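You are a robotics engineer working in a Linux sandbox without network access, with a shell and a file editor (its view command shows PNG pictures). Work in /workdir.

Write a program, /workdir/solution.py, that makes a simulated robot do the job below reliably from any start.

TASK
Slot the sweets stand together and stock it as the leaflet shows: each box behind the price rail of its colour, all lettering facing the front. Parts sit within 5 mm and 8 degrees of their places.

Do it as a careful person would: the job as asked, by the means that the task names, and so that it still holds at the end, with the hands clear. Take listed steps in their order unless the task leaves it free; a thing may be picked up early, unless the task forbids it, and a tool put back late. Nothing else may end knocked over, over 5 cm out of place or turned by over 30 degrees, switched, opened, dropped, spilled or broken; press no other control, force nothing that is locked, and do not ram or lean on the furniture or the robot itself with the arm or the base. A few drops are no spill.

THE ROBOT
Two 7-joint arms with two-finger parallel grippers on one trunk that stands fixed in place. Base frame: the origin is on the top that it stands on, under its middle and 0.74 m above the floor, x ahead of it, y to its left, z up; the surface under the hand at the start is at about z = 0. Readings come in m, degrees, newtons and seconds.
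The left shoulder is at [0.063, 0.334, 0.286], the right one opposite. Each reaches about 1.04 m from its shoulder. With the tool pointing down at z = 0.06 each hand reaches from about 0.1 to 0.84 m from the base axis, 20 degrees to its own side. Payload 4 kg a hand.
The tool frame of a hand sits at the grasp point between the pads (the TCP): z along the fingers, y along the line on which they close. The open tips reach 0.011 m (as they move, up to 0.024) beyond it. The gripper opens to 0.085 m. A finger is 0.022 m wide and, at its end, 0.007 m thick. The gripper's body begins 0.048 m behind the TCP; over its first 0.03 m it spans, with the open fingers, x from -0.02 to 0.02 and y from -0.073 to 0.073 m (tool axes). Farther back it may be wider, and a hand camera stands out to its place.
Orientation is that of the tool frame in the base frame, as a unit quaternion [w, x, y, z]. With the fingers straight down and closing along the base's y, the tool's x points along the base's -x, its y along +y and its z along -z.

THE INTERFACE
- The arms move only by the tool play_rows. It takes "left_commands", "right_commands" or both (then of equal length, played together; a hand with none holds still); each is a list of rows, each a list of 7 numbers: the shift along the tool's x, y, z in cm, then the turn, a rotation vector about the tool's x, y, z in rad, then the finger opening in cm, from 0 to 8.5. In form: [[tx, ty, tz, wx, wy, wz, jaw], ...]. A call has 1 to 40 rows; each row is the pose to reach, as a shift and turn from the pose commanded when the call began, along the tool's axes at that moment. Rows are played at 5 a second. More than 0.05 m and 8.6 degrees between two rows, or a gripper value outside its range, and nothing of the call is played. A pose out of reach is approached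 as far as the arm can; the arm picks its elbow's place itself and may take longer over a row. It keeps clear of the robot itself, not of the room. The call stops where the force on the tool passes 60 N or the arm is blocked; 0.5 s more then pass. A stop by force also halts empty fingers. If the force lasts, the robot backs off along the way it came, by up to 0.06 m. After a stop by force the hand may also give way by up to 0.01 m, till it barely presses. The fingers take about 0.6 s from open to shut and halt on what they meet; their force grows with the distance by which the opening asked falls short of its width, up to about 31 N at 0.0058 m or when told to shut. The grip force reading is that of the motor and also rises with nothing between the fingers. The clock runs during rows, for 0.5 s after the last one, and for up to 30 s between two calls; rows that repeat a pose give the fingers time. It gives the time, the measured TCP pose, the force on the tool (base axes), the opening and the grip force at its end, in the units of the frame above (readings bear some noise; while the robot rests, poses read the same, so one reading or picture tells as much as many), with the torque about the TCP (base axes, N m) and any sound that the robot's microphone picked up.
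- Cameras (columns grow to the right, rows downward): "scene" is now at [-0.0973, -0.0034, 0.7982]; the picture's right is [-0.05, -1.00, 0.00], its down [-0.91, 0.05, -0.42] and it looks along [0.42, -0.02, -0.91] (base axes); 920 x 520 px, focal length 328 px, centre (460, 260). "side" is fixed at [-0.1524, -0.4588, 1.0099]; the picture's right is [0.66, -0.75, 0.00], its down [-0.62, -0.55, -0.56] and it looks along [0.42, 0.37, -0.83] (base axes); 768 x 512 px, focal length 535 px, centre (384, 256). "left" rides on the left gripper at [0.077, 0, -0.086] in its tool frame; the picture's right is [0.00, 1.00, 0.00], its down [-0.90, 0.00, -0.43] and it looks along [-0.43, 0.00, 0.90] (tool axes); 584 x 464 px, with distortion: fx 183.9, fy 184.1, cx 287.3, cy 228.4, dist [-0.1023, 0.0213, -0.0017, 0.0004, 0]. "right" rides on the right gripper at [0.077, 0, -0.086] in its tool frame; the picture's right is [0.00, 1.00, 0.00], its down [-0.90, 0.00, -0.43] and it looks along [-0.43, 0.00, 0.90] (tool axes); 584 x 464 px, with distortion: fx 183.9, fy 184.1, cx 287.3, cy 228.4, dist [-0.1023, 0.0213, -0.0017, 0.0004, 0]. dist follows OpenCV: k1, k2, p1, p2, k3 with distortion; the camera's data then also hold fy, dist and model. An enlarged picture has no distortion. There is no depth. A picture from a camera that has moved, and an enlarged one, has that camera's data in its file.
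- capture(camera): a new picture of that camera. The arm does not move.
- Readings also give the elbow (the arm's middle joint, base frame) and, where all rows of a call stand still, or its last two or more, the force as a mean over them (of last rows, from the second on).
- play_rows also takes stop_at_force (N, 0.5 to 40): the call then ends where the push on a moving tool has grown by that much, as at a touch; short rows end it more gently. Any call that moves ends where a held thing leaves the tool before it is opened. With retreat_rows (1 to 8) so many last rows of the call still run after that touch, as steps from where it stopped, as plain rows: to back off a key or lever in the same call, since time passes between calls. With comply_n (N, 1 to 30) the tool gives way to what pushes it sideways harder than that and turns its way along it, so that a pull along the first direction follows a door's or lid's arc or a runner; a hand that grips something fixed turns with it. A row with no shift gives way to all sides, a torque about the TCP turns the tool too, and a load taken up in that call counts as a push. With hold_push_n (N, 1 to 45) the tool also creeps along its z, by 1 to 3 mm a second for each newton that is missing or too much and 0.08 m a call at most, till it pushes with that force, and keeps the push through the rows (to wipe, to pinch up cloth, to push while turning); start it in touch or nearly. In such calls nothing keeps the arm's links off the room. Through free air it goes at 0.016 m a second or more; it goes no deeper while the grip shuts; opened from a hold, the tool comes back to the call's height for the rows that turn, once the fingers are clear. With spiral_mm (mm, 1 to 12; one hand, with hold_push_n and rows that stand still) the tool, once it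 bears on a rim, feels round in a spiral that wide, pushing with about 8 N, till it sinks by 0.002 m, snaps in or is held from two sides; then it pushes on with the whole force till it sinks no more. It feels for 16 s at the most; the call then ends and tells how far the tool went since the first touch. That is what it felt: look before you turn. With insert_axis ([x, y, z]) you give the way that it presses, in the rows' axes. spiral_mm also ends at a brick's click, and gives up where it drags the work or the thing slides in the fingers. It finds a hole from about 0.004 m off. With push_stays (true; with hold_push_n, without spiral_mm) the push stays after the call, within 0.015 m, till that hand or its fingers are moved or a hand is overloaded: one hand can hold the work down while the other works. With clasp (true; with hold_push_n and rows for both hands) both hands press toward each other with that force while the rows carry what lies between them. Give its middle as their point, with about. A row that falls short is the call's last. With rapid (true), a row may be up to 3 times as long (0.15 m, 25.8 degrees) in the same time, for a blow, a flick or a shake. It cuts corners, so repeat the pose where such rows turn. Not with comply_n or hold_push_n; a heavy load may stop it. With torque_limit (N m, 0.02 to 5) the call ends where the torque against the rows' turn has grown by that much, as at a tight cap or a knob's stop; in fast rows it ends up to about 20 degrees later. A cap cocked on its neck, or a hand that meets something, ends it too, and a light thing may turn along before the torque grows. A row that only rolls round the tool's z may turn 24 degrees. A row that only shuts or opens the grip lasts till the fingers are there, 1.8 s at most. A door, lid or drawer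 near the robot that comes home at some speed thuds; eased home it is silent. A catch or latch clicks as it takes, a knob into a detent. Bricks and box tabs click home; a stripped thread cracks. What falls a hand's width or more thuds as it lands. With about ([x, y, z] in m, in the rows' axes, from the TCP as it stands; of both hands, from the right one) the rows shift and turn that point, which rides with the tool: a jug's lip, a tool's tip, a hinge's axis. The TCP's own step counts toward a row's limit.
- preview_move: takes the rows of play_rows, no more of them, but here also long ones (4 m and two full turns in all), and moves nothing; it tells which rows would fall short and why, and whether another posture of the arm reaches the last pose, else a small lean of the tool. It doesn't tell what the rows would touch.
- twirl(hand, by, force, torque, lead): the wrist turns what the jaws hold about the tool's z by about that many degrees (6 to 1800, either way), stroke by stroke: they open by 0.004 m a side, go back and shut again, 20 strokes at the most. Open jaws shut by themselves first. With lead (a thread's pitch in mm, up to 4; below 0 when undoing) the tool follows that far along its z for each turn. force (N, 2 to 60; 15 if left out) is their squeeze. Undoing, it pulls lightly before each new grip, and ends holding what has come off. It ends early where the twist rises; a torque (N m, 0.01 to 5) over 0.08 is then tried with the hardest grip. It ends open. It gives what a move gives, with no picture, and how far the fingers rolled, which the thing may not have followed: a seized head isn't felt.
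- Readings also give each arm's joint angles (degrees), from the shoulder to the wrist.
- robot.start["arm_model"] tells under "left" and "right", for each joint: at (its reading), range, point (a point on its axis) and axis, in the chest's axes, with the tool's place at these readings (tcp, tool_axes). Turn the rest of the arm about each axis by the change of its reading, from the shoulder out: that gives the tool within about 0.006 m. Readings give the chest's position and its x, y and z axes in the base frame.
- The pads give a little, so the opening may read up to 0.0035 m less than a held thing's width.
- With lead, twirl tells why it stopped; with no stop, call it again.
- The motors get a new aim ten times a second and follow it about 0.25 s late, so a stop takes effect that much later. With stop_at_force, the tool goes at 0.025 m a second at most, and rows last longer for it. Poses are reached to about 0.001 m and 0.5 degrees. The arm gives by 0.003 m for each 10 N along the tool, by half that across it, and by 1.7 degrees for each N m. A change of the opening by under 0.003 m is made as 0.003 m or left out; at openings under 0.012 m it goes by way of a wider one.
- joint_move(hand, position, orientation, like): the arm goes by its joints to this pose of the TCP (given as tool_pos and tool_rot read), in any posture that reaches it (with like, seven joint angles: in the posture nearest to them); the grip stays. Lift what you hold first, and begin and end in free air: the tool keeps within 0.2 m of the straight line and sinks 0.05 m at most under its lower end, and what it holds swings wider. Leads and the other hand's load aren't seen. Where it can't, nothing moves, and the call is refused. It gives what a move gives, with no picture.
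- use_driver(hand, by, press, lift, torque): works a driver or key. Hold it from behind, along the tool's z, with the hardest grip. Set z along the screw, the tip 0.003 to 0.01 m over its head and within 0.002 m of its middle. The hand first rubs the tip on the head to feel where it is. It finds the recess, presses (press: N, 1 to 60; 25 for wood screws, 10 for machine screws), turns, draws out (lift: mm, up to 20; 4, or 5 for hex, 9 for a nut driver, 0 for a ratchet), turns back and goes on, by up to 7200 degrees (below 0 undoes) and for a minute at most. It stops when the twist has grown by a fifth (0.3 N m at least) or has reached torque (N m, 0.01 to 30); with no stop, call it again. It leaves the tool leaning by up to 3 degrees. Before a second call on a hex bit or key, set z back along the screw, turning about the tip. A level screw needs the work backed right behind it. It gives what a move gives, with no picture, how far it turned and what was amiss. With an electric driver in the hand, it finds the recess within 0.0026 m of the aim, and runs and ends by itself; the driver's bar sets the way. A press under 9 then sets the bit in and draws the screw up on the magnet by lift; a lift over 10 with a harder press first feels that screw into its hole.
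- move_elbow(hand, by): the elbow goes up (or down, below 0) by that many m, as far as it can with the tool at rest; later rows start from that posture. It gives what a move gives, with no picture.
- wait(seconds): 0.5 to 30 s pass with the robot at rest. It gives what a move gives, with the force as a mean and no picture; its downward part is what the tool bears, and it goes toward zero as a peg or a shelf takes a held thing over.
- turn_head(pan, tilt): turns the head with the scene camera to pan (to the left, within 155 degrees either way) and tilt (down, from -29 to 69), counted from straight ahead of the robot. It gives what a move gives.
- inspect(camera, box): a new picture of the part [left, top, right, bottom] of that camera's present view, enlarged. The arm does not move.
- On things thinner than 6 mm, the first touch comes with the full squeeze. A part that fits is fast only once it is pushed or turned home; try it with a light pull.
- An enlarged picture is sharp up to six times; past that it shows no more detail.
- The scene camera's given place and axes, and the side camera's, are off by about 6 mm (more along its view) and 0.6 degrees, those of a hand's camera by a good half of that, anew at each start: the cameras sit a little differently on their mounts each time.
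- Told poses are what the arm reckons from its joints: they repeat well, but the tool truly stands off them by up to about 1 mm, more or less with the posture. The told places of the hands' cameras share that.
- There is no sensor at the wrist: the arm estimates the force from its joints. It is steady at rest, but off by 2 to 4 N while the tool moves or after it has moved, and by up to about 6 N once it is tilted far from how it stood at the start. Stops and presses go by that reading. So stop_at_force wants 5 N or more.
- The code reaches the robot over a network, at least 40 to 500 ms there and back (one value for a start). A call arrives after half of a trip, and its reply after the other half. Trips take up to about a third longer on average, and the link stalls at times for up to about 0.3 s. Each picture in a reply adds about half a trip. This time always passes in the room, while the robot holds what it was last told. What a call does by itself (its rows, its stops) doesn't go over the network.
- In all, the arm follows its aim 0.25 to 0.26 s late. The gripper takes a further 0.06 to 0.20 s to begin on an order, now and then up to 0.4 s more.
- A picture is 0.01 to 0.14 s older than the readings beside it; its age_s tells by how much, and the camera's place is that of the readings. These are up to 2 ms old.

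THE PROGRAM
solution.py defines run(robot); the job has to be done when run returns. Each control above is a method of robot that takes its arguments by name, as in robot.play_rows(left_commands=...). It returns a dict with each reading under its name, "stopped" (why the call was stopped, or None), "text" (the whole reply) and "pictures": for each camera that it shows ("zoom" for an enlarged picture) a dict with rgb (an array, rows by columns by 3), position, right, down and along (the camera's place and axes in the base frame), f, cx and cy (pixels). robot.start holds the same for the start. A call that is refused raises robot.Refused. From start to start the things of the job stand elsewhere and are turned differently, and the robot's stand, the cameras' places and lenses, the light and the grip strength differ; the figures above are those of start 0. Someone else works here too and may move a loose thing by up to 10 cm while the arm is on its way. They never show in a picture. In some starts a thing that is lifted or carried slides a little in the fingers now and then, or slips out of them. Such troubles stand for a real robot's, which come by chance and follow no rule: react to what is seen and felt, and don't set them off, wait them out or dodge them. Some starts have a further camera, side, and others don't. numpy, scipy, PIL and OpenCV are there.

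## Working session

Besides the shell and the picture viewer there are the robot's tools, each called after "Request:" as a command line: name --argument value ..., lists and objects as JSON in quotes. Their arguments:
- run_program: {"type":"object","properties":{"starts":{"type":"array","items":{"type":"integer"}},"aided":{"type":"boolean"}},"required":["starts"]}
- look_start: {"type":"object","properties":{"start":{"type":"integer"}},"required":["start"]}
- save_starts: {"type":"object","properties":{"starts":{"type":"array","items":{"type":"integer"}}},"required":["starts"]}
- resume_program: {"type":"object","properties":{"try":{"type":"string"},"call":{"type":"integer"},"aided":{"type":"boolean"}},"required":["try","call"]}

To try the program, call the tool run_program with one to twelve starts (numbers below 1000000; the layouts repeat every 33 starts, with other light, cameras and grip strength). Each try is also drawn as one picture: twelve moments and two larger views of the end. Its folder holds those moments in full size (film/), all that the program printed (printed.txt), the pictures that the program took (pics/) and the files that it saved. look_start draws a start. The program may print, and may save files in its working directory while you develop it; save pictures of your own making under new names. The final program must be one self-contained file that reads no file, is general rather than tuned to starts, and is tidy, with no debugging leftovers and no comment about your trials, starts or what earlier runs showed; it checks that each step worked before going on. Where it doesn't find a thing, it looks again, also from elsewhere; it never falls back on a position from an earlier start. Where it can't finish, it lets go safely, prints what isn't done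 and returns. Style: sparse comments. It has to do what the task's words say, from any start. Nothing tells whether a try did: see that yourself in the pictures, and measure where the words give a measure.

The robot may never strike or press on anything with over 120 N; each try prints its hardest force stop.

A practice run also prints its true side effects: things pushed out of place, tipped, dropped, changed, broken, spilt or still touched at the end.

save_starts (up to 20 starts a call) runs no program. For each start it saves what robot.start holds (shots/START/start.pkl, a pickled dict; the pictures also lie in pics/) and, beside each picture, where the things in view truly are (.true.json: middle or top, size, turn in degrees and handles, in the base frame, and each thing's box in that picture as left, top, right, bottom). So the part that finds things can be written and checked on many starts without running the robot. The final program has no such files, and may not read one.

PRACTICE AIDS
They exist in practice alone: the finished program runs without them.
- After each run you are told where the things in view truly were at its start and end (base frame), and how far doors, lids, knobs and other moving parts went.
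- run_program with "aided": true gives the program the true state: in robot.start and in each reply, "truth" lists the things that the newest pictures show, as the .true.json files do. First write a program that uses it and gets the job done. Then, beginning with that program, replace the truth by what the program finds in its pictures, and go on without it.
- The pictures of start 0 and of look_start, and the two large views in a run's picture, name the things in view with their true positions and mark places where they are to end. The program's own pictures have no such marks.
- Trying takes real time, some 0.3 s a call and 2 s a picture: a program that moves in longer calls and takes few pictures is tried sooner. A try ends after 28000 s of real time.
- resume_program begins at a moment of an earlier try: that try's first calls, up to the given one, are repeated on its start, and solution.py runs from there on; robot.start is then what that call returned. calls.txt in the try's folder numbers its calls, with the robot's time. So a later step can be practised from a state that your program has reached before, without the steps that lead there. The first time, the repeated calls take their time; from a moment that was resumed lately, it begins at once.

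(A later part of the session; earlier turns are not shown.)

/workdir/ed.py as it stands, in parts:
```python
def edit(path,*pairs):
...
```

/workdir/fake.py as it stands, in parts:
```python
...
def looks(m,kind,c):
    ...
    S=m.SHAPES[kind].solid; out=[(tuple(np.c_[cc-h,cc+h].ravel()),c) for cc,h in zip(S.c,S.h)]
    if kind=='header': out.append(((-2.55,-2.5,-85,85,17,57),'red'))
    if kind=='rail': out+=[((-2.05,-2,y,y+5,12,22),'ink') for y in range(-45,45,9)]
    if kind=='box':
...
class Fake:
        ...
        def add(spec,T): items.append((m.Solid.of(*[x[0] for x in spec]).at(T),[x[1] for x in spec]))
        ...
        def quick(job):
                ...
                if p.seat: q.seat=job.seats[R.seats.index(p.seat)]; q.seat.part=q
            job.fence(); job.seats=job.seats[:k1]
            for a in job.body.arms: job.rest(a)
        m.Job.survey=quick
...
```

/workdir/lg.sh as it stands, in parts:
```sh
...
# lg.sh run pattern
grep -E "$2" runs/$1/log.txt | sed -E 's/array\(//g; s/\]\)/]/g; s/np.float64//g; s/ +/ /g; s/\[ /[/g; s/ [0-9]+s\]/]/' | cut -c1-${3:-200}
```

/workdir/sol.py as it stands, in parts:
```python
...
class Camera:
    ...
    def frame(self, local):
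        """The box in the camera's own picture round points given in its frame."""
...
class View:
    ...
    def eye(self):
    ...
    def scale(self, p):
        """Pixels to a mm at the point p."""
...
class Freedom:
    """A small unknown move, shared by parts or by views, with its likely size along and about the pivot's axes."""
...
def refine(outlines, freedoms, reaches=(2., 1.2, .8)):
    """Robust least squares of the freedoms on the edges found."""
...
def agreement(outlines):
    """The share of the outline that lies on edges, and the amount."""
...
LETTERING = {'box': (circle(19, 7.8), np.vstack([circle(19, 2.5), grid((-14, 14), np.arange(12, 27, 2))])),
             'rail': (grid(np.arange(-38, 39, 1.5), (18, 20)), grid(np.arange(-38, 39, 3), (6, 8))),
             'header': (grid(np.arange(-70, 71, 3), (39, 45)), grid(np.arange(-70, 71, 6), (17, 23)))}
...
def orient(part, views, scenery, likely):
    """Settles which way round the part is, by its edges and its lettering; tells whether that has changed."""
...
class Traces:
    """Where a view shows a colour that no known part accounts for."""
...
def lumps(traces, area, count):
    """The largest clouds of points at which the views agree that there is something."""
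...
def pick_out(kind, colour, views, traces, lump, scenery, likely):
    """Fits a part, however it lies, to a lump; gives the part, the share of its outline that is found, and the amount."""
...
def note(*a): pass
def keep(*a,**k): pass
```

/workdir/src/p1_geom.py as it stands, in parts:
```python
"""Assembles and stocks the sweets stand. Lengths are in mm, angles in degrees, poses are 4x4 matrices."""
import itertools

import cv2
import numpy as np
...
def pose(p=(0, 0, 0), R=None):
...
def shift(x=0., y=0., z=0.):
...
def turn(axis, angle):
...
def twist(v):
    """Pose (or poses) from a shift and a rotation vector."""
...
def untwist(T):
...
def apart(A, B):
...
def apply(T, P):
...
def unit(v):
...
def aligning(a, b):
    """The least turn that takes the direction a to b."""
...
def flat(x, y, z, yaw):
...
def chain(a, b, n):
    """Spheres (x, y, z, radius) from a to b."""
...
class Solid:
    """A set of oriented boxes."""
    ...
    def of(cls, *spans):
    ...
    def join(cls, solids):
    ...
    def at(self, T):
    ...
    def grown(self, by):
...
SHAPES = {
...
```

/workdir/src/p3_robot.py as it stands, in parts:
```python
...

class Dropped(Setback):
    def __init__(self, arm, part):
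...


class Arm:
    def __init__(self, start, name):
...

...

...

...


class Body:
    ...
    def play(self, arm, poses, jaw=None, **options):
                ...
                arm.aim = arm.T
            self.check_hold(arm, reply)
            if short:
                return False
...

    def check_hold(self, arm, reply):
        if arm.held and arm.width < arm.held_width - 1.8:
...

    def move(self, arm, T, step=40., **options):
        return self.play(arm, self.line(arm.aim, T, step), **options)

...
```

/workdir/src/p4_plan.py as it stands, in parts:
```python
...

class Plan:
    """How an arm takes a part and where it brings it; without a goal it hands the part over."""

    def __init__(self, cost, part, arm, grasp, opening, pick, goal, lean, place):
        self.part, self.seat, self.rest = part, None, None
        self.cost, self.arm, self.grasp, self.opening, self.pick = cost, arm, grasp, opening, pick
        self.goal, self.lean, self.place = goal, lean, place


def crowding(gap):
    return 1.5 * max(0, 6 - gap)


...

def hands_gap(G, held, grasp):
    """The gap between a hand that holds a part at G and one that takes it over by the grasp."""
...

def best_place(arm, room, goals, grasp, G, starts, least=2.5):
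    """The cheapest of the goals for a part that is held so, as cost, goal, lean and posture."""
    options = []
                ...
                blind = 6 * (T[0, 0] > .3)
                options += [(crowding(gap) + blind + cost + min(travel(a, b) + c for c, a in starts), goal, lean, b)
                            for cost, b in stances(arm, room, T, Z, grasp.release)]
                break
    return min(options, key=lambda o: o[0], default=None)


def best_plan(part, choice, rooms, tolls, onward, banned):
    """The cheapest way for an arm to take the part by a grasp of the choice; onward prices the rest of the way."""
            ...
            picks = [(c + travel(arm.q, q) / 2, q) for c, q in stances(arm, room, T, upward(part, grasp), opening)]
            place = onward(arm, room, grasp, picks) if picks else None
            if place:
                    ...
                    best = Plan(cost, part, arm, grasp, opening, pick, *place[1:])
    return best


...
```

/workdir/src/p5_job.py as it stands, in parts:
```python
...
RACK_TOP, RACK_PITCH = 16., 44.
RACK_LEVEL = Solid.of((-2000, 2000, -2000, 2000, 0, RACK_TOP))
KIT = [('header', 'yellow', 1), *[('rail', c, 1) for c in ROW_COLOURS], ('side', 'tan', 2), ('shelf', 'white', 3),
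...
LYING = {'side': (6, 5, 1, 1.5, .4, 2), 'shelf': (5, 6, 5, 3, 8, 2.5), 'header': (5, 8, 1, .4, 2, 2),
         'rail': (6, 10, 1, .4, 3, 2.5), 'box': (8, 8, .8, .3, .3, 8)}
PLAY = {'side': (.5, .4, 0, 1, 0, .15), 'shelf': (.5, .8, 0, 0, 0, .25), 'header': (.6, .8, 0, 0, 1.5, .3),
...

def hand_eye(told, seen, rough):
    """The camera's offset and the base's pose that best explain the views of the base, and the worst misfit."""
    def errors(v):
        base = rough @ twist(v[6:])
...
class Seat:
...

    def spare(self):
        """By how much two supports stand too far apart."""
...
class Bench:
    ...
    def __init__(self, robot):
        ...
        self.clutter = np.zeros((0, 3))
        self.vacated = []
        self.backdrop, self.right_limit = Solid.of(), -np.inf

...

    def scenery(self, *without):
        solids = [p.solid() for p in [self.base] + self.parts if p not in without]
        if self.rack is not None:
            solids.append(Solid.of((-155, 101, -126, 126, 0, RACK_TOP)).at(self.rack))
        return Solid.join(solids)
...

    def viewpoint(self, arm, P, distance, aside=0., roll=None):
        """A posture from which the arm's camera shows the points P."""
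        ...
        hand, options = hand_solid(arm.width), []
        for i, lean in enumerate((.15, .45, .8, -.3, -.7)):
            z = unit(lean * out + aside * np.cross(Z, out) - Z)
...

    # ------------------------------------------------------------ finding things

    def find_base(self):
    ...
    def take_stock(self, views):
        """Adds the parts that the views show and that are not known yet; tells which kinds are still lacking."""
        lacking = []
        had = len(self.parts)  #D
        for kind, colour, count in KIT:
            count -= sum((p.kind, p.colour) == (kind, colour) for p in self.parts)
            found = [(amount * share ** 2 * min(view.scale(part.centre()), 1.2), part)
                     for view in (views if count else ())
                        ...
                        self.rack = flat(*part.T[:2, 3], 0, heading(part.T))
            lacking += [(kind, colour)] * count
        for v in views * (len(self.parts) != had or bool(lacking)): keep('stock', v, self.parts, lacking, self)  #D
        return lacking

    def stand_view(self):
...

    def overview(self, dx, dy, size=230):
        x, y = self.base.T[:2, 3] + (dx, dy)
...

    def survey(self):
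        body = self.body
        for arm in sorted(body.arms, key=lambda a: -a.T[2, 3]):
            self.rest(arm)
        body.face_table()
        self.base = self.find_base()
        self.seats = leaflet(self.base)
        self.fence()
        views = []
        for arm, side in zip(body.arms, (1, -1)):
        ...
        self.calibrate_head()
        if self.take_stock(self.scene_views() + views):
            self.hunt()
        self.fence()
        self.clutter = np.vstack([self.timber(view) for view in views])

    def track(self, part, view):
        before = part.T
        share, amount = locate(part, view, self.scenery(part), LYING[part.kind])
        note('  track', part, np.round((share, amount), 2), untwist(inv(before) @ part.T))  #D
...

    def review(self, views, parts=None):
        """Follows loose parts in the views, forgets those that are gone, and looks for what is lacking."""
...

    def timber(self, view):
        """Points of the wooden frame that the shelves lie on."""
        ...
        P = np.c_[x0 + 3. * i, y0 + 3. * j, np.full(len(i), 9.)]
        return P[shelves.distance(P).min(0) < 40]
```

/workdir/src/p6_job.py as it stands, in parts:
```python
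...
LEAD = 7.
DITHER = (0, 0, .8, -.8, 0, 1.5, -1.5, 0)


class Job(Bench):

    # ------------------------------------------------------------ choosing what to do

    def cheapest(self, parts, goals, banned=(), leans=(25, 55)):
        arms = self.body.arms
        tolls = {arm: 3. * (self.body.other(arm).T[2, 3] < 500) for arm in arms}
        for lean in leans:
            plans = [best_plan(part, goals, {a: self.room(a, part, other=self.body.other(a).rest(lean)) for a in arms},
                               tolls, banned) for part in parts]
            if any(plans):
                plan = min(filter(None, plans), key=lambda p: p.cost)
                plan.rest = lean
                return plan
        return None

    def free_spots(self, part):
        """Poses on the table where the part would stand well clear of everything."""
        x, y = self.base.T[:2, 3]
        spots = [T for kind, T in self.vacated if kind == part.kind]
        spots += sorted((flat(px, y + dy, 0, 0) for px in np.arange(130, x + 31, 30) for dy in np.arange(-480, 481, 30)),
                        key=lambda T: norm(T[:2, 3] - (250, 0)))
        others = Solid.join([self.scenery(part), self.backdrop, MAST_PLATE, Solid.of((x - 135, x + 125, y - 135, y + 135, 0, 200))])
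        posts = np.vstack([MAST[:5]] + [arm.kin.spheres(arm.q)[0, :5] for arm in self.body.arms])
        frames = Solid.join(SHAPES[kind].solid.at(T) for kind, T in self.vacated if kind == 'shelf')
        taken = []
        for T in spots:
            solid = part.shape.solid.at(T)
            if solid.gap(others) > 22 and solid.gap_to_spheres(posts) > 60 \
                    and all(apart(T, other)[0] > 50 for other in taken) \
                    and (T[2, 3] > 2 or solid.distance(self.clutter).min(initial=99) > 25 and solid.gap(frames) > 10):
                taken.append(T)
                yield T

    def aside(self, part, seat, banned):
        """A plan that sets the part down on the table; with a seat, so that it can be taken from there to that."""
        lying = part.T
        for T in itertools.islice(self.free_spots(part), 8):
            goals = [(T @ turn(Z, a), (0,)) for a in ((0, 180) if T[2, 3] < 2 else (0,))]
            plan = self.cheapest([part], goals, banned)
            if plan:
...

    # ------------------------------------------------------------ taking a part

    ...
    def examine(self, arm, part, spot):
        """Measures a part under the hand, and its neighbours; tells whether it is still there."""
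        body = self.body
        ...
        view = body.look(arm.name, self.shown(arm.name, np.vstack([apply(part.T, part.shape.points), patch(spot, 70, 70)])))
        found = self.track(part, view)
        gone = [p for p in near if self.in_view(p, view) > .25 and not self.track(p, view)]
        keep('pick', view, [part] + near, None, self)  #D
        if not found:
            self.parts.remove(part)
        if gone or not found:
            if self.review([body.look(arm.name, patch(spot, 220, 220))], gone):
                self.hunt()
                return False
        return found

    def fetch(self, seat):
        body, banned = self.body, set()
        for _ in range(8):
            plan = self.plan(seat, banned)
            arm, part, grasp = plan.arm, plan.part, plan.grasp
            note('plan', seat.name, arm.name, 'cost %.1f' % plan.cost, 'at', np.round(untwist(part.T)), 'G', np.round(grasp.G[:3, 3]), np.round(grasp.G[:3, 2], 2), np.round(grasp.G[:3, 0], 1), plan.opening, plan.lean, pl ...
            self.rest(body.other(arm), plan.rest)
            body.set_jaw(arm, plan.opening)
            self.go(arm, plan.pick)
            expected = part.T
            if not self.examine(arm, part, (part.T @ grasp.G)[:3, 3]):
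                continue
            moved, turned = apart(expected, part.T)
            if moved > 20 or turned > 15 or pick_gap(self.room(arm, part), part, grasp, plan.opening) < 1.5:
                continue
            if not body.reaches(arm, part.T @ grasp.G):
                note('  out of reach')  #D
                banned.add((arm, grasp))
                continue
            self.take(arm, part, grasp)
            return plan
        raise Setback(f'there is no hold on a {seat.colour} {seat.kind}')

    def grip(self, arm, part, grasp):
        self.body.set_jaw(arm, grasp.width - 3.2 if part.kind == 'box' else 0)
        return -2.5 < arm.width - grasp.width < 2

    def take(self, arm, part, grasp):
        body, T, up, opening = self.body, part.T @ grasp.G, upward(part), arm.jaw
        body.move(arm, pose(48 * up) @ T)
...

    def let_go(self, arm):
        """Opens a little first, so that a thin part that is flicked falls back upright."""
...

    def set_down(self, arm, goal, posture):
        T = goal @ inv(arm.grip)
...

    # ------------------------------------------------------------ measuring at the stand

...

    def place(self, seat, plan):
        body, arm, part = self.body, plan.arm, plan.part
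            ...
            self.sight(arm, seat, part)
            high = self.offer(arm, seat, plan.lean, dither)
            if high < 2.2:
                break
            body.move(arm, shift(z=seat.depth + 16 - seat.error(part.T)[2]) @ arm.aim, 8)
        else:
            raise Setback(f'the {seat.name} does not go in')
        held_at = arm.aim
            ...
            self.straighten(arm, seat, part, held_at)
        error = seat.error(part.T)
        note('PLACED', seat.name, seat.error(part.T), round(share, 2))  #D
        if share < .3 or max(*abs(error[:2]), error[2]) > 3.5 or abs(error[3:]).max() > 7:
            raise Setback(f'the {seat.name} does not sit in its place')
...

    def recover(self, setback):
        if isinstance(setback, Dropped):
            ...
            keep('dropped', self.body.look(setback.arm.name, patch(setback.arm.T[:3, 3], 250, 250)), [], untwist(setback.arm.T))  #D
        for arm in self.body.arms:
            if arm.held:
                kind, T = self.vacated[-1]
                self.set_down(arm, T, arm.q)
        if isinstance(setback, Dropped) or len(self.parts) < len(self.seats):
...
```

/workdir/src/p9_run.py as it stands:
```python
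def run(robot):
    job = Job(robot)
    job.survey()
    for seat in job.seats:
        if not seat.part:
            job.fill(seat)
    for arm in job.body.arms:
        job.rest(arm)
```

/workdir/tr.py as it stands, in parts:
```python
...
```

```bash
cd /workdir && cat > /tmp/e2.py <<'EOF'
from ed import edit
edit('src/p3_robot.py',
('''class Dropped(Setback):''','''class Arm:'''),'',
'''            self.check_hold(arm, reply)
            if short:''','''            self.check_hold(arm)
            if short:''',
('''    def check_hold(self, arm, reply):''','''    def move('''),'''    def check_hold(self, arm):
        if arm.held and arm.width < arm.held_width - 1.8:
            part, arm.held = arm.held, None
            raise Setback(f'the {part} slipped out of the {arm.name} hand')

''',
'''        self.check_hold(arm, reply)
        if not arrived:''','''        self.check_hold(arm)
        if not arrived:''')
edit('src/p4_plan.py',
('''def hands_gap''','''def best_place'''),'''def hands_gap(part, G, held, grasp):
    """The gap between a hand that holds the part at G and one that takes it over by the grasp."""
    taking = hand_solid(grasp.openings[0]).at([grasp.G @ shift(z=-h) for h in (0, 25, HOVER)])
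    if norm(apply(G, WRIST) - apply(grasp.G, WRIST)) < 260 or taking.gap(part.shape.solid, 3.) < 2.9:
        return 0
    giving = hand_solid(held.release).at([G @ shift(z=-h) for h in (0, 25, HOVER)])
    return Solid.join([giving, hand_solid(held.width).at(G)]).gap(
        Solid.join([taking, hand_solid(grasp.width).at(grasp.G)]), 14.)


''',
('''class Plan:''','''def crowding'''),'''class Plan:
    """How an arm takes a part, and the seat that it is for or else the place where it is set aside."""

    def __init__(self, cost, part, arm, grasp, opening, pick, way):
        self.cost, self.part, self.arm, self.grasp, self.opening, self.pick = cost, part, arm, grasp, opening, pick
        self.way, self.seat, self.rest = way, None, None


''',
'''def best_place(arm, room, goals, grasp, G, starts, least=2.5):
    """The cheapest of the goals for a part that is held so, as cost, goal, lean and posture."""''',
'''def best_place(arm, room, goals, grasp, G, starts, least=2.5):
    """The cheapest way to one of the goals for a part that is held at G."""''',
'''                options += [(crowding(gap) + blind + cost + min(travel(a, b) + c for c, a in starts), goal, lean, b)
''','''                options += [Way(crowding(gap) + blind + cost + min(travel(a, b) + c for c, a in starts), goal, lean, b)
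''',
'''    return min(options, key=lambda o: o[0], default=None)


def best_plan''','''    return min(options, key=lambda way: way.cost, default=None)


def best_plan''',
('''            place = onward(arm''','''    return best
'''),'''            way = onward(arm, room, grasp, picks) if picks else None
            if way:
                found += 1
                cost = grasp.cost + crowding(gap) + way.cost + tolls[arm]
                if not best or cost < best.cost:
                    pick = min(picks, key=lambda p: p[0] + travel(p[1], way.posture))[1]
                    best = Plan(cost, part, arm, grasp, opening, pick, way)
''',
'''TILTS = ''','''Way = namedtuple('Way', 'cost goal lean posture')
TILTS = ''')
edit('src/p1_geom.py','import itertools\n','import itertools\nfrom collections import namedtuple\n')

edit('src/p5_job.py',
'''         'rail': (6, 10, 1, .4, 3, 2.5), 'box': (8, 8, .8, .3, .3, 8)}''','''         'rail': (6, 10, 1, .4, 3, 2.5), 'box': (8, 8, .8, .3, .3, 8), 'fallen': (6, 6, .6, .3, .3, 3)}''',
'''

def hand_eye(''','''# Places to look at, from the base.
HAUNTS = ((-150, 330), (-150, -330), (-230, 0), (-340, 440), (-340, -440), (60, 330), (60, -330), (190, 0))


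def hand_eye(''',
'''    def spare(self):''','''    def holds(self, T):
        error = self.error(T)
        return abs(error[:3]).max() < 3.5 and abs(error[3:]).max() < 7

    def ready(self):
        return not self.part and all(s.part for s in self.supports)

    def spare(self):''',
'''        self.vacated = []
''','''        self.vacated, self.last_seen = [], {}
''',
'''    def scenery(self, *without):''','''    def lose(self, part):
        note('  lost', part, np.round(part.centre()))  #D
        self.parts.remove(part)
        self.last_seen[part.kind, part.colour] = part.T
        if part.seat:
            part.seat.part = None

    def lacking(self):
        return [(kind, colour) for kind, colour, count in KIT
                for _ in range(count - sum((p.kind, p.colour) == (kind, colour) for p in self.parts))]

    def scenery(self, *without):''',
'''            solids.append(Solid.of((-155, 101, -126, 126, 0, RACK_TOP)).at(self.rack))''','''            solids.append(RACK.at(self.rack))''',
'''RACK_LEVEL =''','''RACK = Solid.of((-155, 101, -126, 126, 0, RACK_TOP))
RACK_LEVEL =''',
'''    def viewpoint(self, arm, P, distance, aside=0., roll=None):''','''    def rest_both(self):
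        for arm in sorted(self.body.arms, key=lambda a: -a.T[2, 3]):
            self.rest(arm)

    def viewpoint(self, arm, P, distance, aside=0., roll=None, leans=(.15, .45, .8, -.3, -.7)):''',
'''enumerate((.15, .45, .8, -.3, -.7)):''','''enumerate(leans):''',
'''    # ------------------------------------------------------------ finding things
''','''    def encircle(self, P, distance, count=3):
        """Views of the points from several sides, by the nearer hand as far as it gets there."""
        views = []
        for arm in sorted(self.body.arms, key=lambda arm: norm(arm.kin.points[1] - P.mean(0))):
            for wishes in ({'aside': .6}, {'aside': -.6}, {'leans': (.8, -.7, .3, 0)}):
                with suppress(Setback):
                    views.append(self.peer(arm, P, distance, **wishes))
                if len(views) == count:
                    return views
        return views

    # ------------------------------------------------------------ finding things
''',
'''        lacking = []
        had = len(self.parts)  #D
        for kind, colour, count in KIT:
            count -= sum((p.kind, p.colour) == (kind, colour) for p in self.parts)
''','''        had = len(self.parts)  #D
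        for kind, colour, _ in KIT:
            count = self.lacking().count((kind, colour))
''',
'''            lacking += [(kind, colour)] * count
        for v in views * (len(self.parts) != had or bool(lacking)): keep('stock', v, self.parts, lacking, self)  #D
        return lacking
''','''        for v in views * (len(self.parts) != had or bool(self.lacking())): keep('stock', v, self.parts, self.lacking(), self)  #D
        return self.lacking()
''',
'''        for arm in self.body.arms:
            self.rest(arm)
        x, y = self.base.T[:2, 3]
        return [self.body''','''        self.rest_both()
        x, y = self.base.T[:2, 3]
        return [self.body''',
'''        for arm in self.body.arms:
            self.rest(arm)
        view = self.stand_view()''','''        self.rest_both()
        view = self.stand_view()''',
('''    def overview(''','''    def survey('''),'',
'''        for arm in sorted(body.arms, key=lambda a: -a.T[2, 3]):
            self.rest(arm)
        body.face_table()''','''        self.parts, self.rack = [], None
        self.rest_both()
        body.face_table()''',
'''        self.seats = leaflet(self.base)
        self.fence()
        views = []''','''        self.fence()
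        views = []''',
'''        if self.take_stock(self.scene_views() + views):
            self.hunt()
        self.fence()
        self.clutter = np.vstack([self.timber(view) for view in views])
''','''        self.take_stock(self.scene_views() + views)
        for offset in HAUNTS:
            if self.lacking():
                self.take_stock(self.encircle(patch(self.base.T[:2, 3] + offset, 230, 230), 440, 1))
        self.fence()
        self.clutter = np.vstack([self.timber(view) for view in views])
        self.seats = leaflet(self.base)
''',
'''self.scenery(part), LYING[part.kind])''','''self.scenery(part), LYING['fallen' if part.fallen() else part.kind])''',
('''    def review(''','''    def timber('''),'''    def follow(self, views, parts):
        """Follows loose parts in the views, and forgets those that are gone."""
        for part in parts:
            shown = sorted((v for v in views if self.in_view(part, v) > .25), key=lambda v: -v.scale(part.centre()))
            if shown and not any(self.track(part, view) for view in shown):
                self.lose(part)

''',
'''        return P[shelves.distance(P).min(0) < 40]
''','''        return P[shelves.distance(P).min(0) < 40]

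    # ------------------------------------------------------------ finding a part that has gone astray

    def alike(self, colour):
        """The known things that show the colour."""
        solids = [p.solid() for p in [self.base] + self.parts if p.colour == colour or (p.kind, colour) in
                  (('header', 'red'), ('header', 'tan'), ('base', 'tan'))]
        if colour == 'red':
            solids.append(Solid.of((-110, -100, -85, 85, BASE_TOP - 1, BASE_TOP)).at(self.base.T))
        if colour == 'tan' and self.rack is not None:
            solids.append(RACK.at(self.rack))
        return Solid.join(solids)

    def discover(self, kind, colour, views, P, likely):
        """The part that best explains what the views show round the points and that isn't known yet."""
        area, scenery = np.c_[P.min(0), P.max(0)][:2].ravel(), self.scenery()
        alike = {c: self.alike(c) for c in [colour] + ['red'] * (kind == 'header')}
        traces = [Traces(view, alike, area, scenery) for view in views]
        found = [pick_out(kind, colour, views, traces, lump, scenery, likely)
                 for lump in (lumps(traces, area, 3) if len(views) > 1 else ())]
        note('  discover', kind, colour, [(np.round(p.centre()), round(s, 2), round(a)) for p, s, a in found])  #D
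        found = [(part, share, amount) for part, share, amount in found if share > .5 and amount > .2 * len(part.shape.points)]
        best = max(found, key=lambda r: (r[1] - .4) * r[2], default=[None])[0]
        for v in views: keep('discover', v, [best] * bool(best), best and untwist(best.T), self)  #D
        return best

    def seek(self, kind, colour):
        """Looks for a part however it lies, first where it was last, and then measures it from close by."""
        last = self.last_seen.get((kind, colour), self.base.T)
        for spot in [apply(last, SHAPES[kind].centre)[:2], *(self.base.T[:2, 3] + HAUNTS)]:
            P = patch(spot, 270, 270)
            self.rest_both()
            views = [self.body.look('scene', P)] + self.encircle(P, 470, 2)
            part = self.discover(kind, colour, views, P, last)
            if not part:
                self.follow(views, self.loose())
                part = self.discover(kind, colour, views, P, last)
            if part:
                P = part.shape.solid.grown(35).at(part.T).corners()
                self.parts.append(part)
                close = self.encircle(P, 260)
                self.parts.remove(part)
                part = self.discover(kind, colour, close, P, part.T)
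            if part:
                others, part.stray = self.loose(), True
                self.parts.append(part)
                self.follow(views[1:] + close, others)
                return part
        raise Setback(f'a {colour} {kind} is not to be found')

    def sits(self, part, views):
        """Whether the views show the part in its seat, with its lettering the right way round."""
        before, play = part.T, Freedom([part], np.add(PLAY[part.kind], (.6, .6, .6, .6, .6, .3)))
        share, amount = self.fit(views, [part], play, 2 * play.sigma + (0, 0, part.seat.depth, 2, 2, 0), .8)
        if part.kind in LETTERING:
            orient(part, views, self.scenery(part), part.T)
        note('  sits', part.seat.name, round(share, 2), round(amount), part.seat.error(part.T))  #D
        found, part.T = part.T, before
        return share > .45 and part.seat.holds(found)

    def find_stand(self):
        self.rest_both()
        view = self.stand_view()
        if not self.anchor(view):
            raise Setback('the stand is not in sight')
        return view

    def audit(self):
        """Checks the parts that lie uppermost in the stand, from close by where the head leaves a doubt."""
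        view = self.find_stand()
        bearing = {s for seat in self.seats if seat.part for s in seat.supports}
        doubtful = [p for p in self.parts if p.seat and p.seat not in bearing and not self.sits(p, [view])]
        keep('audit', view, self.stand(), [str(p) for p in doubtful], self)  #D
        if doubtful:
            views = self.encircle(Solid.join(p.solid() for p in self.stand()).corners(), 330)
            for view in views:
                self.register(view, (4, 4, 4, .3, .3, .4))
            for part in doubtful:
                if not self.sits(part, views):
                    self.lose(part)
''')
edit('src/p1_geom.py','from collections import namedtuple\n','from collections import namedtuple\nfrom contextlib import suppress\n')

edit('src/p6_job.py',
('''class Job(Bench):''','''    # ------------------------------------------------------------ taking a part'''),'''class Job(Bench):
    def __init__(self, robot):
        super().__init__(robot)
        self.handled, self.banned = None, set()

    # ------------------------------------------------------------ choosing what to do

    def cheapest(self, parts, choice, onward):
        arms, other = self.body.arms, self.body.other
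        tolls = {arm: 3. * (other(arm).T[2, 3] < 500) for arm in arms}
        for lean in (25, 55):
            plans = [best_plan(part, choice[part.kind], {a: self.room(a, part, other=other(a).rest(lean)) for a in arms},
                               tolls, onward, self.banned) for part in parts]
            if any(plans):
                plan = min(filter(None, plans), key=lambda p: p.cost)
                plan.rest = lean
                return plan
        return None

    def direct(self, parts, goals):
        return self.cheapest(parts, GRASPS, lambda arm, room, grasp, picks: best_place(arm, room, goals, grasp, grasp.G, picks))

    def receptions(self, giver, part, G, held, seat, ways):
        """Grasps by which the other arm can take over a part held at G and bring it to the seat, cheapest first."""
        taker, found = self.body.other(giver), []
        room = self.room(taker, part, other=giver.rest())
        for grasp in GRASPS[part.kind]:
            if ways.get((taker, grasp), True) and (gap := hands_gap(part, G, held, grasp)) > 6:
                if (taker, grasp) not in ways:
                    ways[taker, grasp] = best_place(taker, room, seat.goals(), grasp, grasp.G, [(0, taker.rest())])
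                if ways[taker, grasp]:
                    found.append((grasp.cost + (14 - gap) / 2 + ways[taker, grasp].cost, grasp))
            if len(found) > 7:
                break
        return sorted(found, key=lambda r: r[0])

    def relayed(self, part, seat):
        """A plan in which one hand takes the part anyhow and hands it to the other."""
        ways = {}

        def onward(arm, room, grasp, picks):
            found = self.receptions(arm, part, grasp.G, grasp, seat, ways)
            return Way(found[0][0] + min(c for c, _ in picks), None, 0, arm.rest()) if found else None
        return self.cheapest([part], SPARE_GRASPS, onward)

    def free_spots(self, part, lie=np.eye(4)):
        """Poses on the table where the part would be well clear of everything."""
        x, y = self.base.T[:2, 3]
        spots = [T for kind, T in self.vacated if kind == part.kind and T[2, 2] > .95]
        spots += sorted((flat(px, y + dy, 0, 0) @ lie for px in np.arange(130, x + 31, 30) for dy in np.arange(-480, 481, 30)),
                        key=lambda T: norm(T[:2, 3] - (250, 0)))
        others = Solid.join([self.scenery(part), self.backdrop, MAST_PLATE, Solid.of((x - 135, x + 125, y - 135, y + 135, 0, 200))])
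        posts = np.vstack([MAST[:5]] + [arm.kin.spheres(arm.q)[0, :5] for arm in self.body.arms])
        frames = Solid.join(SHAPES[kind].solid.at(T) for kind, T in self.vacated if kind == 'shelf')
        taken = []
        for T in spots:
            solid = part.shape.solid.at(T)
            if solid.gap(others) > 22 and solid.gap_to_spheres(posts) > 60 \\
                    and all(apart(T, other)[0] > 50 for other in taken) \\
                    and (solid.corners()[:, 2].min() > 2 or solid.distance(self.clutter).min(initial=99) > 25 and solid.gap(frames) > 10):
                taken.append(T)
                yield T

    def aside(self, part, seat=None):
        """A plan that sets the part down on the table; with a seat, so that it can be taken from there to that."""
        lying = part.T
        for T in itertools.islice(self.free_spots(part), 8 * (part.kind in ('box', 'shelf'))):
            plan = self.direct([part], [(T @ turn(Z, a), (0,)) for a in ((0, 180) if T[2, 3] < 2 else (0,))])
            if plan:
                part.T = plan.way.goal
                onward = seat is None or self.direct([part], seat.goals())
                part.T = lying
                if onward:
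                    return plan
        return None

    def plans(self, seat):
        """Ways toward filling the seat, the simplest first, each with the seat if it ends there."""
        way = SHAPES[seat.kind].solid.at([shift(z=h) @ seat.goal() for h in (0, 15, 30)])
        fitting = [p for p in self.loose() if (p.kind, p.colour) == (seat.kind, seat.colour)]
        blocking = [p for p in self.loose() if p.solid().gap(way) < 1][:1]
        groups = [blocking] if blocking else [[p for p in fitting if p.stray], [p for p in fitting if not p.stray]]
        for parts in groups:
            parts = [p for p in parts if p in fitting]
            yield self.direct(parts, seat.goals()), seat
            for part in parts:
                yield self.aside(part, seat), None
                yield self.relayed(part, seat), seat
        wanted = Solid.join(p.solid() for p in blocking or fitting)
        for part in blocking + [p for p in self.loose() if p not in fitting and p.solid().gap(wanted) < 38]:
            yield self.aside(part), None

    def plan(self):
        empty = [seat for seat in self.seats if not seat.part]
        for seat in [s for s in empty if s.kind == 'rail'] if empty[0].kind == 'rail' else empty[:1]:
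            for plan, end in self.plans(seat):
                if plan:
                    plan.seat = end
                    return plan
        raise Setback(f'there is no way to bring the {empty[0].name} to its place')

''',
('''        found = self.track(part, view)
        gone =''','''    def let_go'''),'''        found = self.track(part, view)
        self.follow([view], near)
        keep('pick', view, [part] + near, None, self)  #D
        if not found:
            self.lose(part)
        if self.lacking():
            raise Setback('a part is not where it was')

    def fetch(self):
        body = self.body
        for _ in range(8):
            plan = self.plan()
            arm, part, grasp = plan.arm, plan.part, plan.grasp
            note('plan', plan.seat.name if plan.seat else 'ASIDE %s' % untwist(plan.way.goal), arm.name, 'cost %.1f' % plan.cost, 'at', np.round(untwist(part.T)), 'G', np.round(grasp.G[:3, 3]), np.round(grasp.G[:3, 2], 2), np.round(grasp.G[:3, 0], 1), grasp.width, plan.opening, plan.way.lean, plan.rest, 'RELAY' * (plan.way.goal is None))  #D
            self.rest(body.other(arm), plan.rest)
            body.set_jaw(arm, plan.opening)
            self.go(arm, plan.pick)
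            expected = part.T
            self.examine(arm, part, (part.T @ grasp.G)[:3, 3])
            moved, turned = apart(expected, part.T)
            if moved > 20 or turned > 15 or pick_gap(self.room(arm, part), part, grasp, plan.opening) < 1.5:
                continue
            if not body.reaches(arm, part.T @ grasp.G):
                note('  out of reach')  #D
                self.banned.add((arm, grasp))
                continue
            self.handled, lying, up = part, part.T, upward(part, grasp)
            self.seize(arm, part, grasp, up)
            self.vacated.append((part.kind, lying))
            if not body.play(arm, [pose(h * up) @ arm.aim for h in (3, 9, 18, 32, 48, HOVER)]):
                raise Setback(f'the {part} does not come up')
            return plan
        raise Setback('there is no hold on the next part')

    def grip(self, arm, part, grasp):
        self.body.set_jaw(arm, grasp.width - 3.2 if part.kind == 'box' else 0)
        return -min(1.6 if part.kind == 'box' else 3.6, grasp.width / 2) < arm.width - grasp.width < 2

    def seize(self, arm, part, grasp, up):
        """Comes down on the part, against the direction up, and closes the fingers on it."""
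        body, T, opening = self.body, part.T @ grasp.G, arm.jaw
        body.move(arm, pose(48 * up) @ T)
        there = any(body.move(arm, T, 5., stop_at_force=9) or (arm.T - T)[:3, 3] @ up < 3 for _ in range(2))
        if not there or not self.grip(arm, part, grasp):
            note('  missed', there, arm.width, untwist(inv(T) @ arm.T))  #D
            self.banned.add((arm, grasp))
            body.set_jaw(arm, opening)
            body.move(arm, pose(HOVER * up) @ T)
            raise Setback(f'the fingers did not get hold of the {part}')
        note('  gripped', round(arm.width, 1), arm.force, untwist(inv(T) @ arm.T))  #D
        arm.held, arm.held_width, arm.grasp = part, arm.width, grasp
        arm.grip = twist(untwist(inv(arm.T) @ T) * (1, 0, 1, 0, 1, 0)) @ inv(grasp.G)

''',
('''    def set_down(''','''    # ------------------------------------------------------------ measuring at the stand'''),'''    def set_down(self, arm, way):
        part, T = arm.held, way.goal @ inv(arm.grip)
        self.go(arm, arm.kin.solve(shift(z=HOVER) @ T, way.posture)[0][0])
        self.body.move(arm, shift(z=25) @ T, 20)
        self.body.move(arm, shift(z=-2) @ T, 4, stop_at_force=7)
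        self.let_go(arm)
        part.T = way.goal

    def put_away(self, arm):
        """Sets down what the hand holds, where such a part lay or else on the free table."""
        part = arm.held
        self.rest(self.body.other(arm))
        lie = turn(Y, 180) @ arm.grip
        lie = shift(z=-part.shape.solid.at(lie).corners()[:, 2].min()) @ lie
        others = Solid.join(p.solid() for p in [self.base] + self.parts if p is not part)
        former = [T for kind, T in self.vacated[::-1] if kind == part.kind and part.shape.solid.at(T).gap(others) > 1]
        for T in itertools.chain(former, self.free_spots(part, lie)):
            way = best_place(arm, self.room(arm), [(T, (0,))], arm.grasp, inv(arm.grip), [(0, arm.q)], 1.)
            if way:
                return self.set_down(arm, way)
        raise Setback(f'there is no place to put the {part} down')

    # ------------------------------------------------------------ passing a part from hand to hand

    def meet(self, giver, D):
        """Brings the hands together so that the free one stands back from the pose D of the giver's tool frame."""
        taker, options = self.body.other(giver), []
        room = self.room(giver, other=taker.rest())
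        facing = aligning(unit(apply(D, WRIST) - WRIST), unit(taker.kin.points[1] - giver.kin.points[1]))
        for (toll, spot), angle in itertools.product(enumerate(MEETING_SPOTS), range(0, 360, 30)):
            A = pose(spot) @ turn(Y, angle) @ facing @ pose(-D[:3, 3] / 2)
            for first, a in sorted(stances(giver, room, A, 0 * Z, giver.width), key=lambda s: s[0])[:1]:
                if sweep_gaps(giver, room, a[None]).min() > 28:
                    rest = self.room(taker, other=a)
                    options += [(toll + first + second + travel(giver.q, a) / 2, a, b)
                                for second, b in stances(taker, rest, A @ D, -2 * (A @ D)[:3, 2], taker.jaw)
                                if sweep_gaps(taker, rest, b[None]).min() > 10]
        if options:
            _, a, b = min(options, key=lambda o: o[0])
            note('  meet', len(options), round(_, 1), np.round(a), np.round(b))  #D
            self.rest(taker)
            self.go(giver, a)
            self.go(taker, b)
        return bool(options)

    def regard(self, giver):
        """Measures a held part with the cameras of both hands."""
        part = giver.held
        P = part.shape.solid.grown(22).at(part.T).corners()
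        views = [self.body.look(arm.name, P) for arm in (giver, self.body.other(giver))]
        self.body.check_hold(giver)
        play = Freedom([part], (3, .6, 3, 1.5, 4, 1), giver.T @ shift(z=20))
        self.fit(views, [part], play, (12, 2, 10, 3, 14, 2), .85, (1.5, .9, .5), (2., 1.2))
        mismatch = Freedom([views[0], part], (1.5, 1.5, 1.5, .3, .3, .3), giver.T)
        for reaches in ((2., 1.2), (1., .7)):
            refine(self.outlines(views, [part]), [play, mismatch], reaches)
        note('  regard', play.v, mismatch.v, np.round([agreement(self.outlines([v], [part])) for v in views], 2).ravel())  #D
        for v in views: keep('regard', v, [part], None, self)  #D
        if agreement(self.outlines(views, [part]))[0] < .4:
            raise Setback(f'the {part} is not in the hand as it should be')
        orient(part, views, self.scenery(part), part.T)
        giver.grip = inv(giver.T) @ part.T

    def hand_over(self, giver, seat):
        """Passes the part to the other hand, which takes it so that it can put it in the seat."""
        body, taker, part, ways = self.body, self.body.other(giver), giver.held, {}
        if part.kind == 'rail' and any(self.meet(giver, shift(z=60) @ turn(axis, 180)) for axis in (X, Y)):
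            self.regard(giver)
        for _ in range(3):
            self.rest(taker)
            for _, grasp in self.receptions(giver, part, inv(giver.grip), giver.grasp, seat, ways):
                body.set_jaw(taker, grasp.openings[0])
                if (taker, grasp) not in self.banned and self.meet(giver, giver.grip @ grasp.G):
                    break
            else:
                break
            note('  taking', np.round(grasp.G[:3, 3]), np.round(grasp.G[:3, 2], 2), np.round(grasp.G[:3, 0], 1), grasp.width)  #D
            expected = part.T @ grasp.G
            self.regard(giver)
            T = part.T @ grasp.G
            if max(apart(expected, T)) < 25 and hands_gap(part, inv(giver.grip), giver.grasp, grasp) > 3 \\
                    and body.reaches(taker, T):
                self.seize(taker, part, grasp, -T[:3, 2])
                giver.held = None
                body.set_jaw(giver, giver.grasp.release)
                body.play(giver, [giver.aim @ shift(z=-h) for h in (6, 18, 38, HOVER, 90)])
                self.rest(giver)
                return taker
        raise Setback(f'the {part} cannot be passed to the {taker.name} hand')

''',
('''    def place(self, seat, plan):''','''            high = self.offer'''),'''    def deliver(self, arm, seat):
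        """Brings the held part over its seat and measures it there; gives the arm that then holds it and the lean."""
        part = arm.held
        for _ in range(4):
            way = next(filter(None, (best_place(arm, self.room(arm), seat.goals(), arm.grasp, inv(arm.grip), [(0, arm.q)], least)
                                     for least in (2.5, .5))), None)
            if not way:
                arm = self.hand_over(arm, seat)
                continue
            hover = way.goal @ shift(-18 * (part.kind == 'shelf'), 0, HOVER) @ turn(Y, -way.lean) @ inv(arm.grip)
            self.go(arm, arm.kin.solve(hover, way.posture)[0][0])
            if self.sight(arm, seat, part) < .35:
                raise Setback(f'the {part} is not in the hand as it should be')
            goal = seat.nearest(way.goal)
            moved, turned = apart(goal, way.goal)
            gap = place_gap(self.room(arm), goal @ turn(Y, -way.lean) @ inv(arm.grip), arm.grasp)
            note('  deliver', np.round((moved, turned, gap, way.lean), 1))  #D
            if moved < 15 and turned < 5 and gap > 0:
                return arm, way.lean
        raise Setback(f'the {part} does not get to its place')

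    def place(self, arm, seat):
        body, part = self.body, arm.held
        arm, lean = self.deliver(arm, seat)
        for dither in DITHER:
''',
'''self.offer(arm, seat, plan.lean, dither)''','''self.offer(arm, seat, lean, dither)''',
'''            body.move(arm, shift(z=seat.depth + 16 - seat.error(part.T)[2]) @ arm.aim, 8)
''','''            body.move(arm, shift(z=seat.depth + 16 - seat.error(part.T)[2]) @ arm.aim, 8)
            self.sight(arm, seat, part)
''',
'''        error = seat.error(part.T)
        note('PLACED''','''        note('PLACED''',
'''        if share < .3 or max(*abs(error[:2]), error[2]) > 3.5 or abs(error[3:]).max() > 7:''','''        if share < .3 or not seat.holds(part.T):''',
('''    def recover(self, setback):''',None),'''    def recover(self):
        """Frees the hands and finds out afresh how things stand."""
        body = self.body
        for arm in body.arms:
            if arm.held:
                self.put_away(arm)
            elif arm.grasp and arm.jaw < arm.grasp.width:
                body.set_jaw(arm, arm.grasp.release)
                body.move(arm, shift(z=raised(arm, self.room(arm, self.handled), arm.q)[:4][-1][0]) @ arm.aim, 25)
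        if self.handled:
            self.lose(self.handled)
            self.handled = None
        self.find_stand()
        for _ in range(3):
            for kind, colour in self.lacking():
                part = self.seek(kind, colour)
                for seat in self.seats:
                    if seat.ready() and (seat.kind, seat.colour) == (kind, colour) and seat.holds(part.T):
                        part.seat, seat.part = seat, part
            self.audit()
            if not self.lacking():
                return

    def advance(self):
        plan = self.fetch()
        if plan.seat:
            self.place(plan.arm, plan.seat)
        else:
            self.set_down(plan.arm, plan.way)
        self.handled = None
        if plan.seat and plan.part.stray or not self.undone():
            self.audit()

    def undone(self):
        return [seat.name for seat in self.seats if not seat.part] if self.seats else ['whole stand']

    def work(self):
        """Fills seat after seat; gives up when many tries in a row bring it no further."""
        tries, fewest, trouble = 0, np.inf, None
        while tries < 10:
            try:
                if not self.seats:
                    self.survey()
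                elif trouble or self.lacking():
                    self.recover()
                elif self.undone():
                    self.advance()
                else:
                    return None
                trouble = None
            except FAULTS as fault:
                note('SETBACK', fault if isinstance(fault, Setback) else traceback.format_exc())  #D
                trouble = fault
            tries += bool(trouble) or .25
            if self.seats and len(self.undone()) < fewest:
                tries, fewest, self.banned = 0, len(self.undone()), set()
        return trouble

    def finish(self):
        for arm in self.body.arms:
            with suppress(*FAULTS):
                if arm.held:
                    self.put_away(arm)
        for arm in self.body.arms:
            with suppress(*FAULTS):
                self.rest(arm)
''',
'''DITHER = (0, 0, .8, -.8, 0, 1.5, -1.5, 0)
''','''DITHER = (0, 0, .8, -.8, 0, 1.5, -1.5, 0)
MEETING_SPOTS = ((350, 0, 320), (420, 0, 370), (330, 0, 450), (500, 0, 420))
FAULTS = (Setback, ValueError, ArithmeticError, IndexError, cv2.error)
''')
open('src/p9_run.py','w').write('''def run(robot):
    job = Job(robot)
    trouble = job.work()
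    job.finish()
    if job.undone():
        print(f'Not done: {", ".join(job.undone())}.', f'Last trouble: {trouble}.' if trouble else '')
    else:
        print('The stand is assembled and stocked.')
''')
edit('src/p6_job.py','''"""Measures a part under the hand, and its neighbours; tells whether it is still there."""''','''"""Measures a part under the hand, and its neighbours."""''')
edit('fake.py',
'''            job.fence(); job.seats=job.seats[:k1]
''','''            job.fence(); job.seats=job.seats[:k1]
''',
'''((-2.05,-2,y,y+5,12,22),'ink')''','''((-2.05,-2,y,y+4,11,22),'ink')''',
'''    if kind=='header': out.append(((-2.55,-2.5,-85,85,17,57),'red'))''','''    if kind=='header': out+=[((-2.55,-2.5,-85,85,19,59),'red')]+[((-2.6,-2.55,y,y+9,28,50),'ink') for y in range(-70,70,20)]''')
EOF
PYTHONPATH=/workdir python3 /tmp/e2.py && python3 build.py lib && export OMP_NUM_THREADS=1 && (time python3 fake.py 33 & python3 fake.py 35 from:6 upto:8 drop:1:front; wait) 2>&1 | tail -30
```

```text
Traceback (most recent call last):
  File "/workdir/fake.py", line 237, in <module>
    shutil.rmtree(d,ignore_errors=True); os.makedirs(d); os.chdir(d); m=replay.module(); R=Fake(m,start,sys.argv[2:]); os.chdir(d)
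                                                                                           ~~~~^^^^^^^^^^^^^^^^^^^^^^
  File "/workdir/fake.py", line 82, in __init__
    s.st=st=pickle.load(open(f'/workdir/shots/{start}/start.pkl','rb'))
                        ~~~~^^^^^^^^^^^^^^^^^^^^^^^^^^^^^^^^^^^^^^^^^^
FileNotFoundError: [Errno 2] No such file or directory: '/workdir/shots/33/start.pkl'
Traceback (most recent call last):
  File "/workdir/fake.py", line 237, in <module>
    shutil.rmtree(d,ignore_errors=True); os.makedirs(d); os.chdir(d); m=replay.module(); R=Fake(m,start,sys.argv[2:]); os.chdir(d)
                                                                                           ~~~~^^^^^^^^^^^^^^^^^^^^^^
  File "/workdir/fake.py", line 82, in __init__
    s.st=st=pickle.load(open(f'/workdir/shots/{start}/start.pkl','rb'))
                        ~~~~^^^^^^^^^^^^^^^^^^^^^^^^^^^^^^^^^^^^^^^^^^
FileNotFoundError: [Errno 2] No such file or directory: '/workdir/shots/35/start.pkl'

real	0m0.725s
user	0m0.610s
sys	0m0.059s
```

```bash
cd /workdir && ls shots | tr '\n' ' '; export OMP_NUM_THREADS=1 && (time python3 fake.py 0 & python3 fake.py 2 from:6 upto:8 drop:1:front; wait) 2>&1 | tail -30
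```

```text
0 1 10 11 12 13 14 15 16 17 18 19 2 3 4 5 6 7 8 9   SIM 13 DROP blue rail front [ 453. -374.    2.]
The stand is assembled and stocked.
sim 152 s, real 14 s, cpu 15
RESULT ['2', 'from:6', 'upto:8', 'drop:1:front'] seated 8 of 8 picks 4 calls 93
The stand is assembled and stocked.
sim 513 s, real 48 s, cpu 49
RESULT ['0'] seated 18 of 18 picks 18 calls 362

real	0m48.804s
user	0m48.408s
sys	0m0.380s
```

```bash
cd /workdir && cat > fk.sh <<'EOF'
#!/bin/bash
# fk.sh < lines of arguments
export OMP_NUM_THREADS=1
xargs -P2 -I{} bash -c 'o=$(timeout 400 python3 fake.py {} 2>&1); d=out/$(echo {} | tr " " _ | tr -d :); echo "$o" | grep -vE "^The stand|^sim" | cut -c1-170 | tr "\n" "|" | sed "s/RESULT//; s/  SIM //g; s/[][,\x27]//g; s/  */ /g"; echo " $(echo "$o" | grep -oE "cpu [0-9]+") $(grep -c SETBACK $d/log.txt)sb $(grep -c taking $d/log.txt)ho $(grep -c ASIDE $d/log.txt)as"'
EOF
chmod +x fk.sh; (for s in 3 4; do
echo "$s from:0 upto:1 drop:1:left"; echo "$s from:1 upto:2 drop:1:right"; echo "$s from:2 upto:3 drop:1:down"; echo "$s from:4 upto:5 drop:1:front"; echo "$s from:3 upto:4 drop:1:up"
echo "$s from:5 upto:6 drop:1:front"; echo "$s from:5 upto:6 drop:1:back"; echo "$s from:8 upto:9 drop:1:back";  echo "$s from:7 upto:8 drop:1:front"
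echo "$s from:9 upto:10 drop:1:front"; echo "$s from:13 upto:14 drop:1:left"; echo "$s from:16 upto:17 drop:1:down"; echo "$s from:17 upto:18 drop:1:right"; done) | ./fk.sh
```

```text
11 DROP tan side left 262. -790. 4.| 3 from:0 upto:1 drop:1:left seated 1 of 1 picks 3 calls 69| cpu 19 1sb 1ho 0as
11 DROP white shelf down 394. 41. 6.| 3 from:2 upto:3 drop:1:down seated 3 of 3 picks 3 calls 68| cpu 16 1sb 2ho 0as
12 DROP white shelf front 413. 89. 28.|12 HIT hand right white shelf 1 -2.5| 3 from:4 upto:5 drop:1:front seated 5 of 5 picks 3 calls 62| cpu 13 1sb 1ho 0as
11 DROP tan side right 473. -885. 4.|Not done: right side. | 3 from:1 upto:2 drop:1:right seated 1 of 2 picks 1 calls 94| cpu 56 8sb 0ho 0as
12 DROP white shelf up 394. 41. 6.| 3 from:3 upto:4 drop:1:up seated 4 of 4 picks 2 calls 52| cpu 16 1sb 0ho 0as
11 DROP yellow header front 325. -770. 3.| 3 from:5 upto:6 drop:1:front seated 6 of 6 picks 3 calls 67| cpu 13 1sb 1ho 0as
12 DROP red rail back 127. -700. 2.| 3 from:8 upto:9 drop:1:back seated 9 of 9 picks 3 calls 70| cpu 11 1sb 1ho 0as
11 DROP green rail front 282. -435. 2.| 3 from:7 upto:8 drop:1:front seated 8 of 8 picks 3 calls 75| cpu 13 1sb 1ho 0as
11 DROP yellow header back 325. -770. 3.| 3 from:5 upto:6 drop:1:back seated 6 of 6 picks 4 calls 133| cpu 32 2sb 6ho 0as
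12 DROP blue box front 246. -136. 15.| 3 from:9 upto:10 drop:1:front seated 10 of 10 picks 3 calls 62| cpu 13 1sb 1ho 0as
12 DROP green box left 174. -97. 20.| 3 from:13 upto:14 drop:1:left seated 14 of 14 picks 3 calls 67| cpu 13 1sb 1ho 0as
12 DROP red box down 257. -202. 28.| 3 from:16 upto:17 drop:1:down seated 17 of 17 picks 3 calls 62| cpu 10 1sb 1ho 0as
12 DROP red box right 257. -202. 20.| 3 from:17 upto:18 drop:1:right seated 18 of 18 picks 3 calls 61| cpu 12 1sb 1ho 0as
14 DROP tan side left 231. -412. 4.| 4 from:0 upto:1 drop:1:left seated 1 of 1 picks 3 calls 85| cpu 20 1sb 1ho 0as
14 DROP tan side right 405. -348. 4.| 4 from:1 upto:2 drop:1:right seated 2 of 2 picks 3 calls 84| cpu 22 1sb 1ho 0as
13 DROP white shelf front 470. 395. 28.| 4 from:4 upto:5 drop:1:front seated 5 of 5 picks 3 calls 77| cpu 14 1sb 3ho 0as
13 DROP white shelf up 460. 391. 6.| 4 from:3 upto:4 drop:1:up seated 4 of 4 picks 2 calls 53| cpu 11 1sb 0ho 0as
14 DROP yellow header front 385. -10. 3.|Not done: header. | 4 from:5 upto:6 drop:1:front seated 5 of 6 picks 36 calls 389| cpu 51 1sb 0ho 35as
13 DROP white shelf down 452. 358. 6.|48 HIT room left 2 -0.2|83 HIT room left 3 -0.0|117 HIT room left 4 -0.1|152 HIT room left 5 -0.2|187 HIT room left 6 -0.1|222 HIT room left 7 -0.1|257 HIT room left 8 -0.2|Not done: lowest shelf. | 4 from:2 upto:3 drop:1:down seated 2 of 3 picks 8 calls 276| cpu 88 8sb 0ho 0as
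13 DROP red rail back 363. -13. 2.| 4 from:8 upto:9 drop:1:back seated 9 of 9 picks 3 calls 71| cpu 12 1sb 1ho 0as
13 DROP green rail front 408. 5. 2.| 4 from:7 upto:8 drop:1:front seated 8 of 8 picks 3 calls 68| cpu 11 1sb 1ho 0as
14 DROP blue box front 267. 278. 15.| 4 from:9 upto:10 drop:1:front seated 10 of 10 picks 2 calls 54| cpu 10 1sb 0ho 0as
14 DROP green box left 440. 316. 20.| 4 from:13 upto:14 drop:1:left seated 14 of 14 picks 2 calls 54| cpu 9 1sb 0ho 0as
14 DROP yellow header back 385. -10. 3.|Not done: header. | 4 from:5 upto:6 drop:1:back seated 5 of 6 picks 36 calls 389| cpu 51 1sb 0ho 35as
17 DROP red box down 268. 178. 28.| 4 from:16 upto:17 drop:1:down seated 17 of 17 picks 3 calls 65| cpu 11 1sb 1ho 0as
15 DROP red box right 260. 81. 20.| 4 from:17 upto:18 drop:1:right seated 18 of 18 picks 3 calls 67| cpu 8 1sb 0ho 1as
```

```bash
cd /workdir/out && for d in 4_from2_upto3_drop1down 3_from5_upto6_drop1back 4_from5_upto6_drop1front 4_from4_upto5_drop1front; do echo == $d; grep -vE "track|keep|route|sits|anchor" $d/log.txt | sed -E 's/array\(//g; s/\]\)/]/g; s/np.float64//g; s/ +/ /g; s/\[ /[/g; s/ [0-9]+s\]/]/' | cut -c1-170 | sed -n '4,30p' | grep -v orient; done
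```

```text
== 4_from2_upto3_drop1down
[14 21s] SETBACK the white shelf slipped out of the left hand
[16 24s] lost white shelf [322. 163. 266.]
[23 38s] discover shelf white [([452., 358., 6.], (0.92), 181), ([566., -135., 154.], (0.12), 9)]
== 3_from5_upto6_drop1back
[12 17s] SETBACK the yellow header slipped out of the right hand
[14 20s] lost yellow header [365. -577. 97.]
[21 33s] discover header yellow [([323., -770., 3.], (0.72), 186), ([314., -740., 33.], (0.3), 62)]
== 4_from5_upto6_drop1front
[15 24s] SETBACK the yellow header slipped out of the left hand
[17 27s] lost yellow header [503. 163. 321.]
[25 40s] discover header yellow [([385., -10., 2.], (0.77), 160), ([311., -13., 116.], (0.39), 72)]
== 4_from4_upto5_drop1front
[14 22s] SETBACK the white shelf slipped out of the left hand
[16 24s] lost white shelf [442. 163. 278.]
[23 37s] discover shelf white [([607., -147., 168.], (0.29), 21), ([470., 395., 28.], (0.84), 236)]
```

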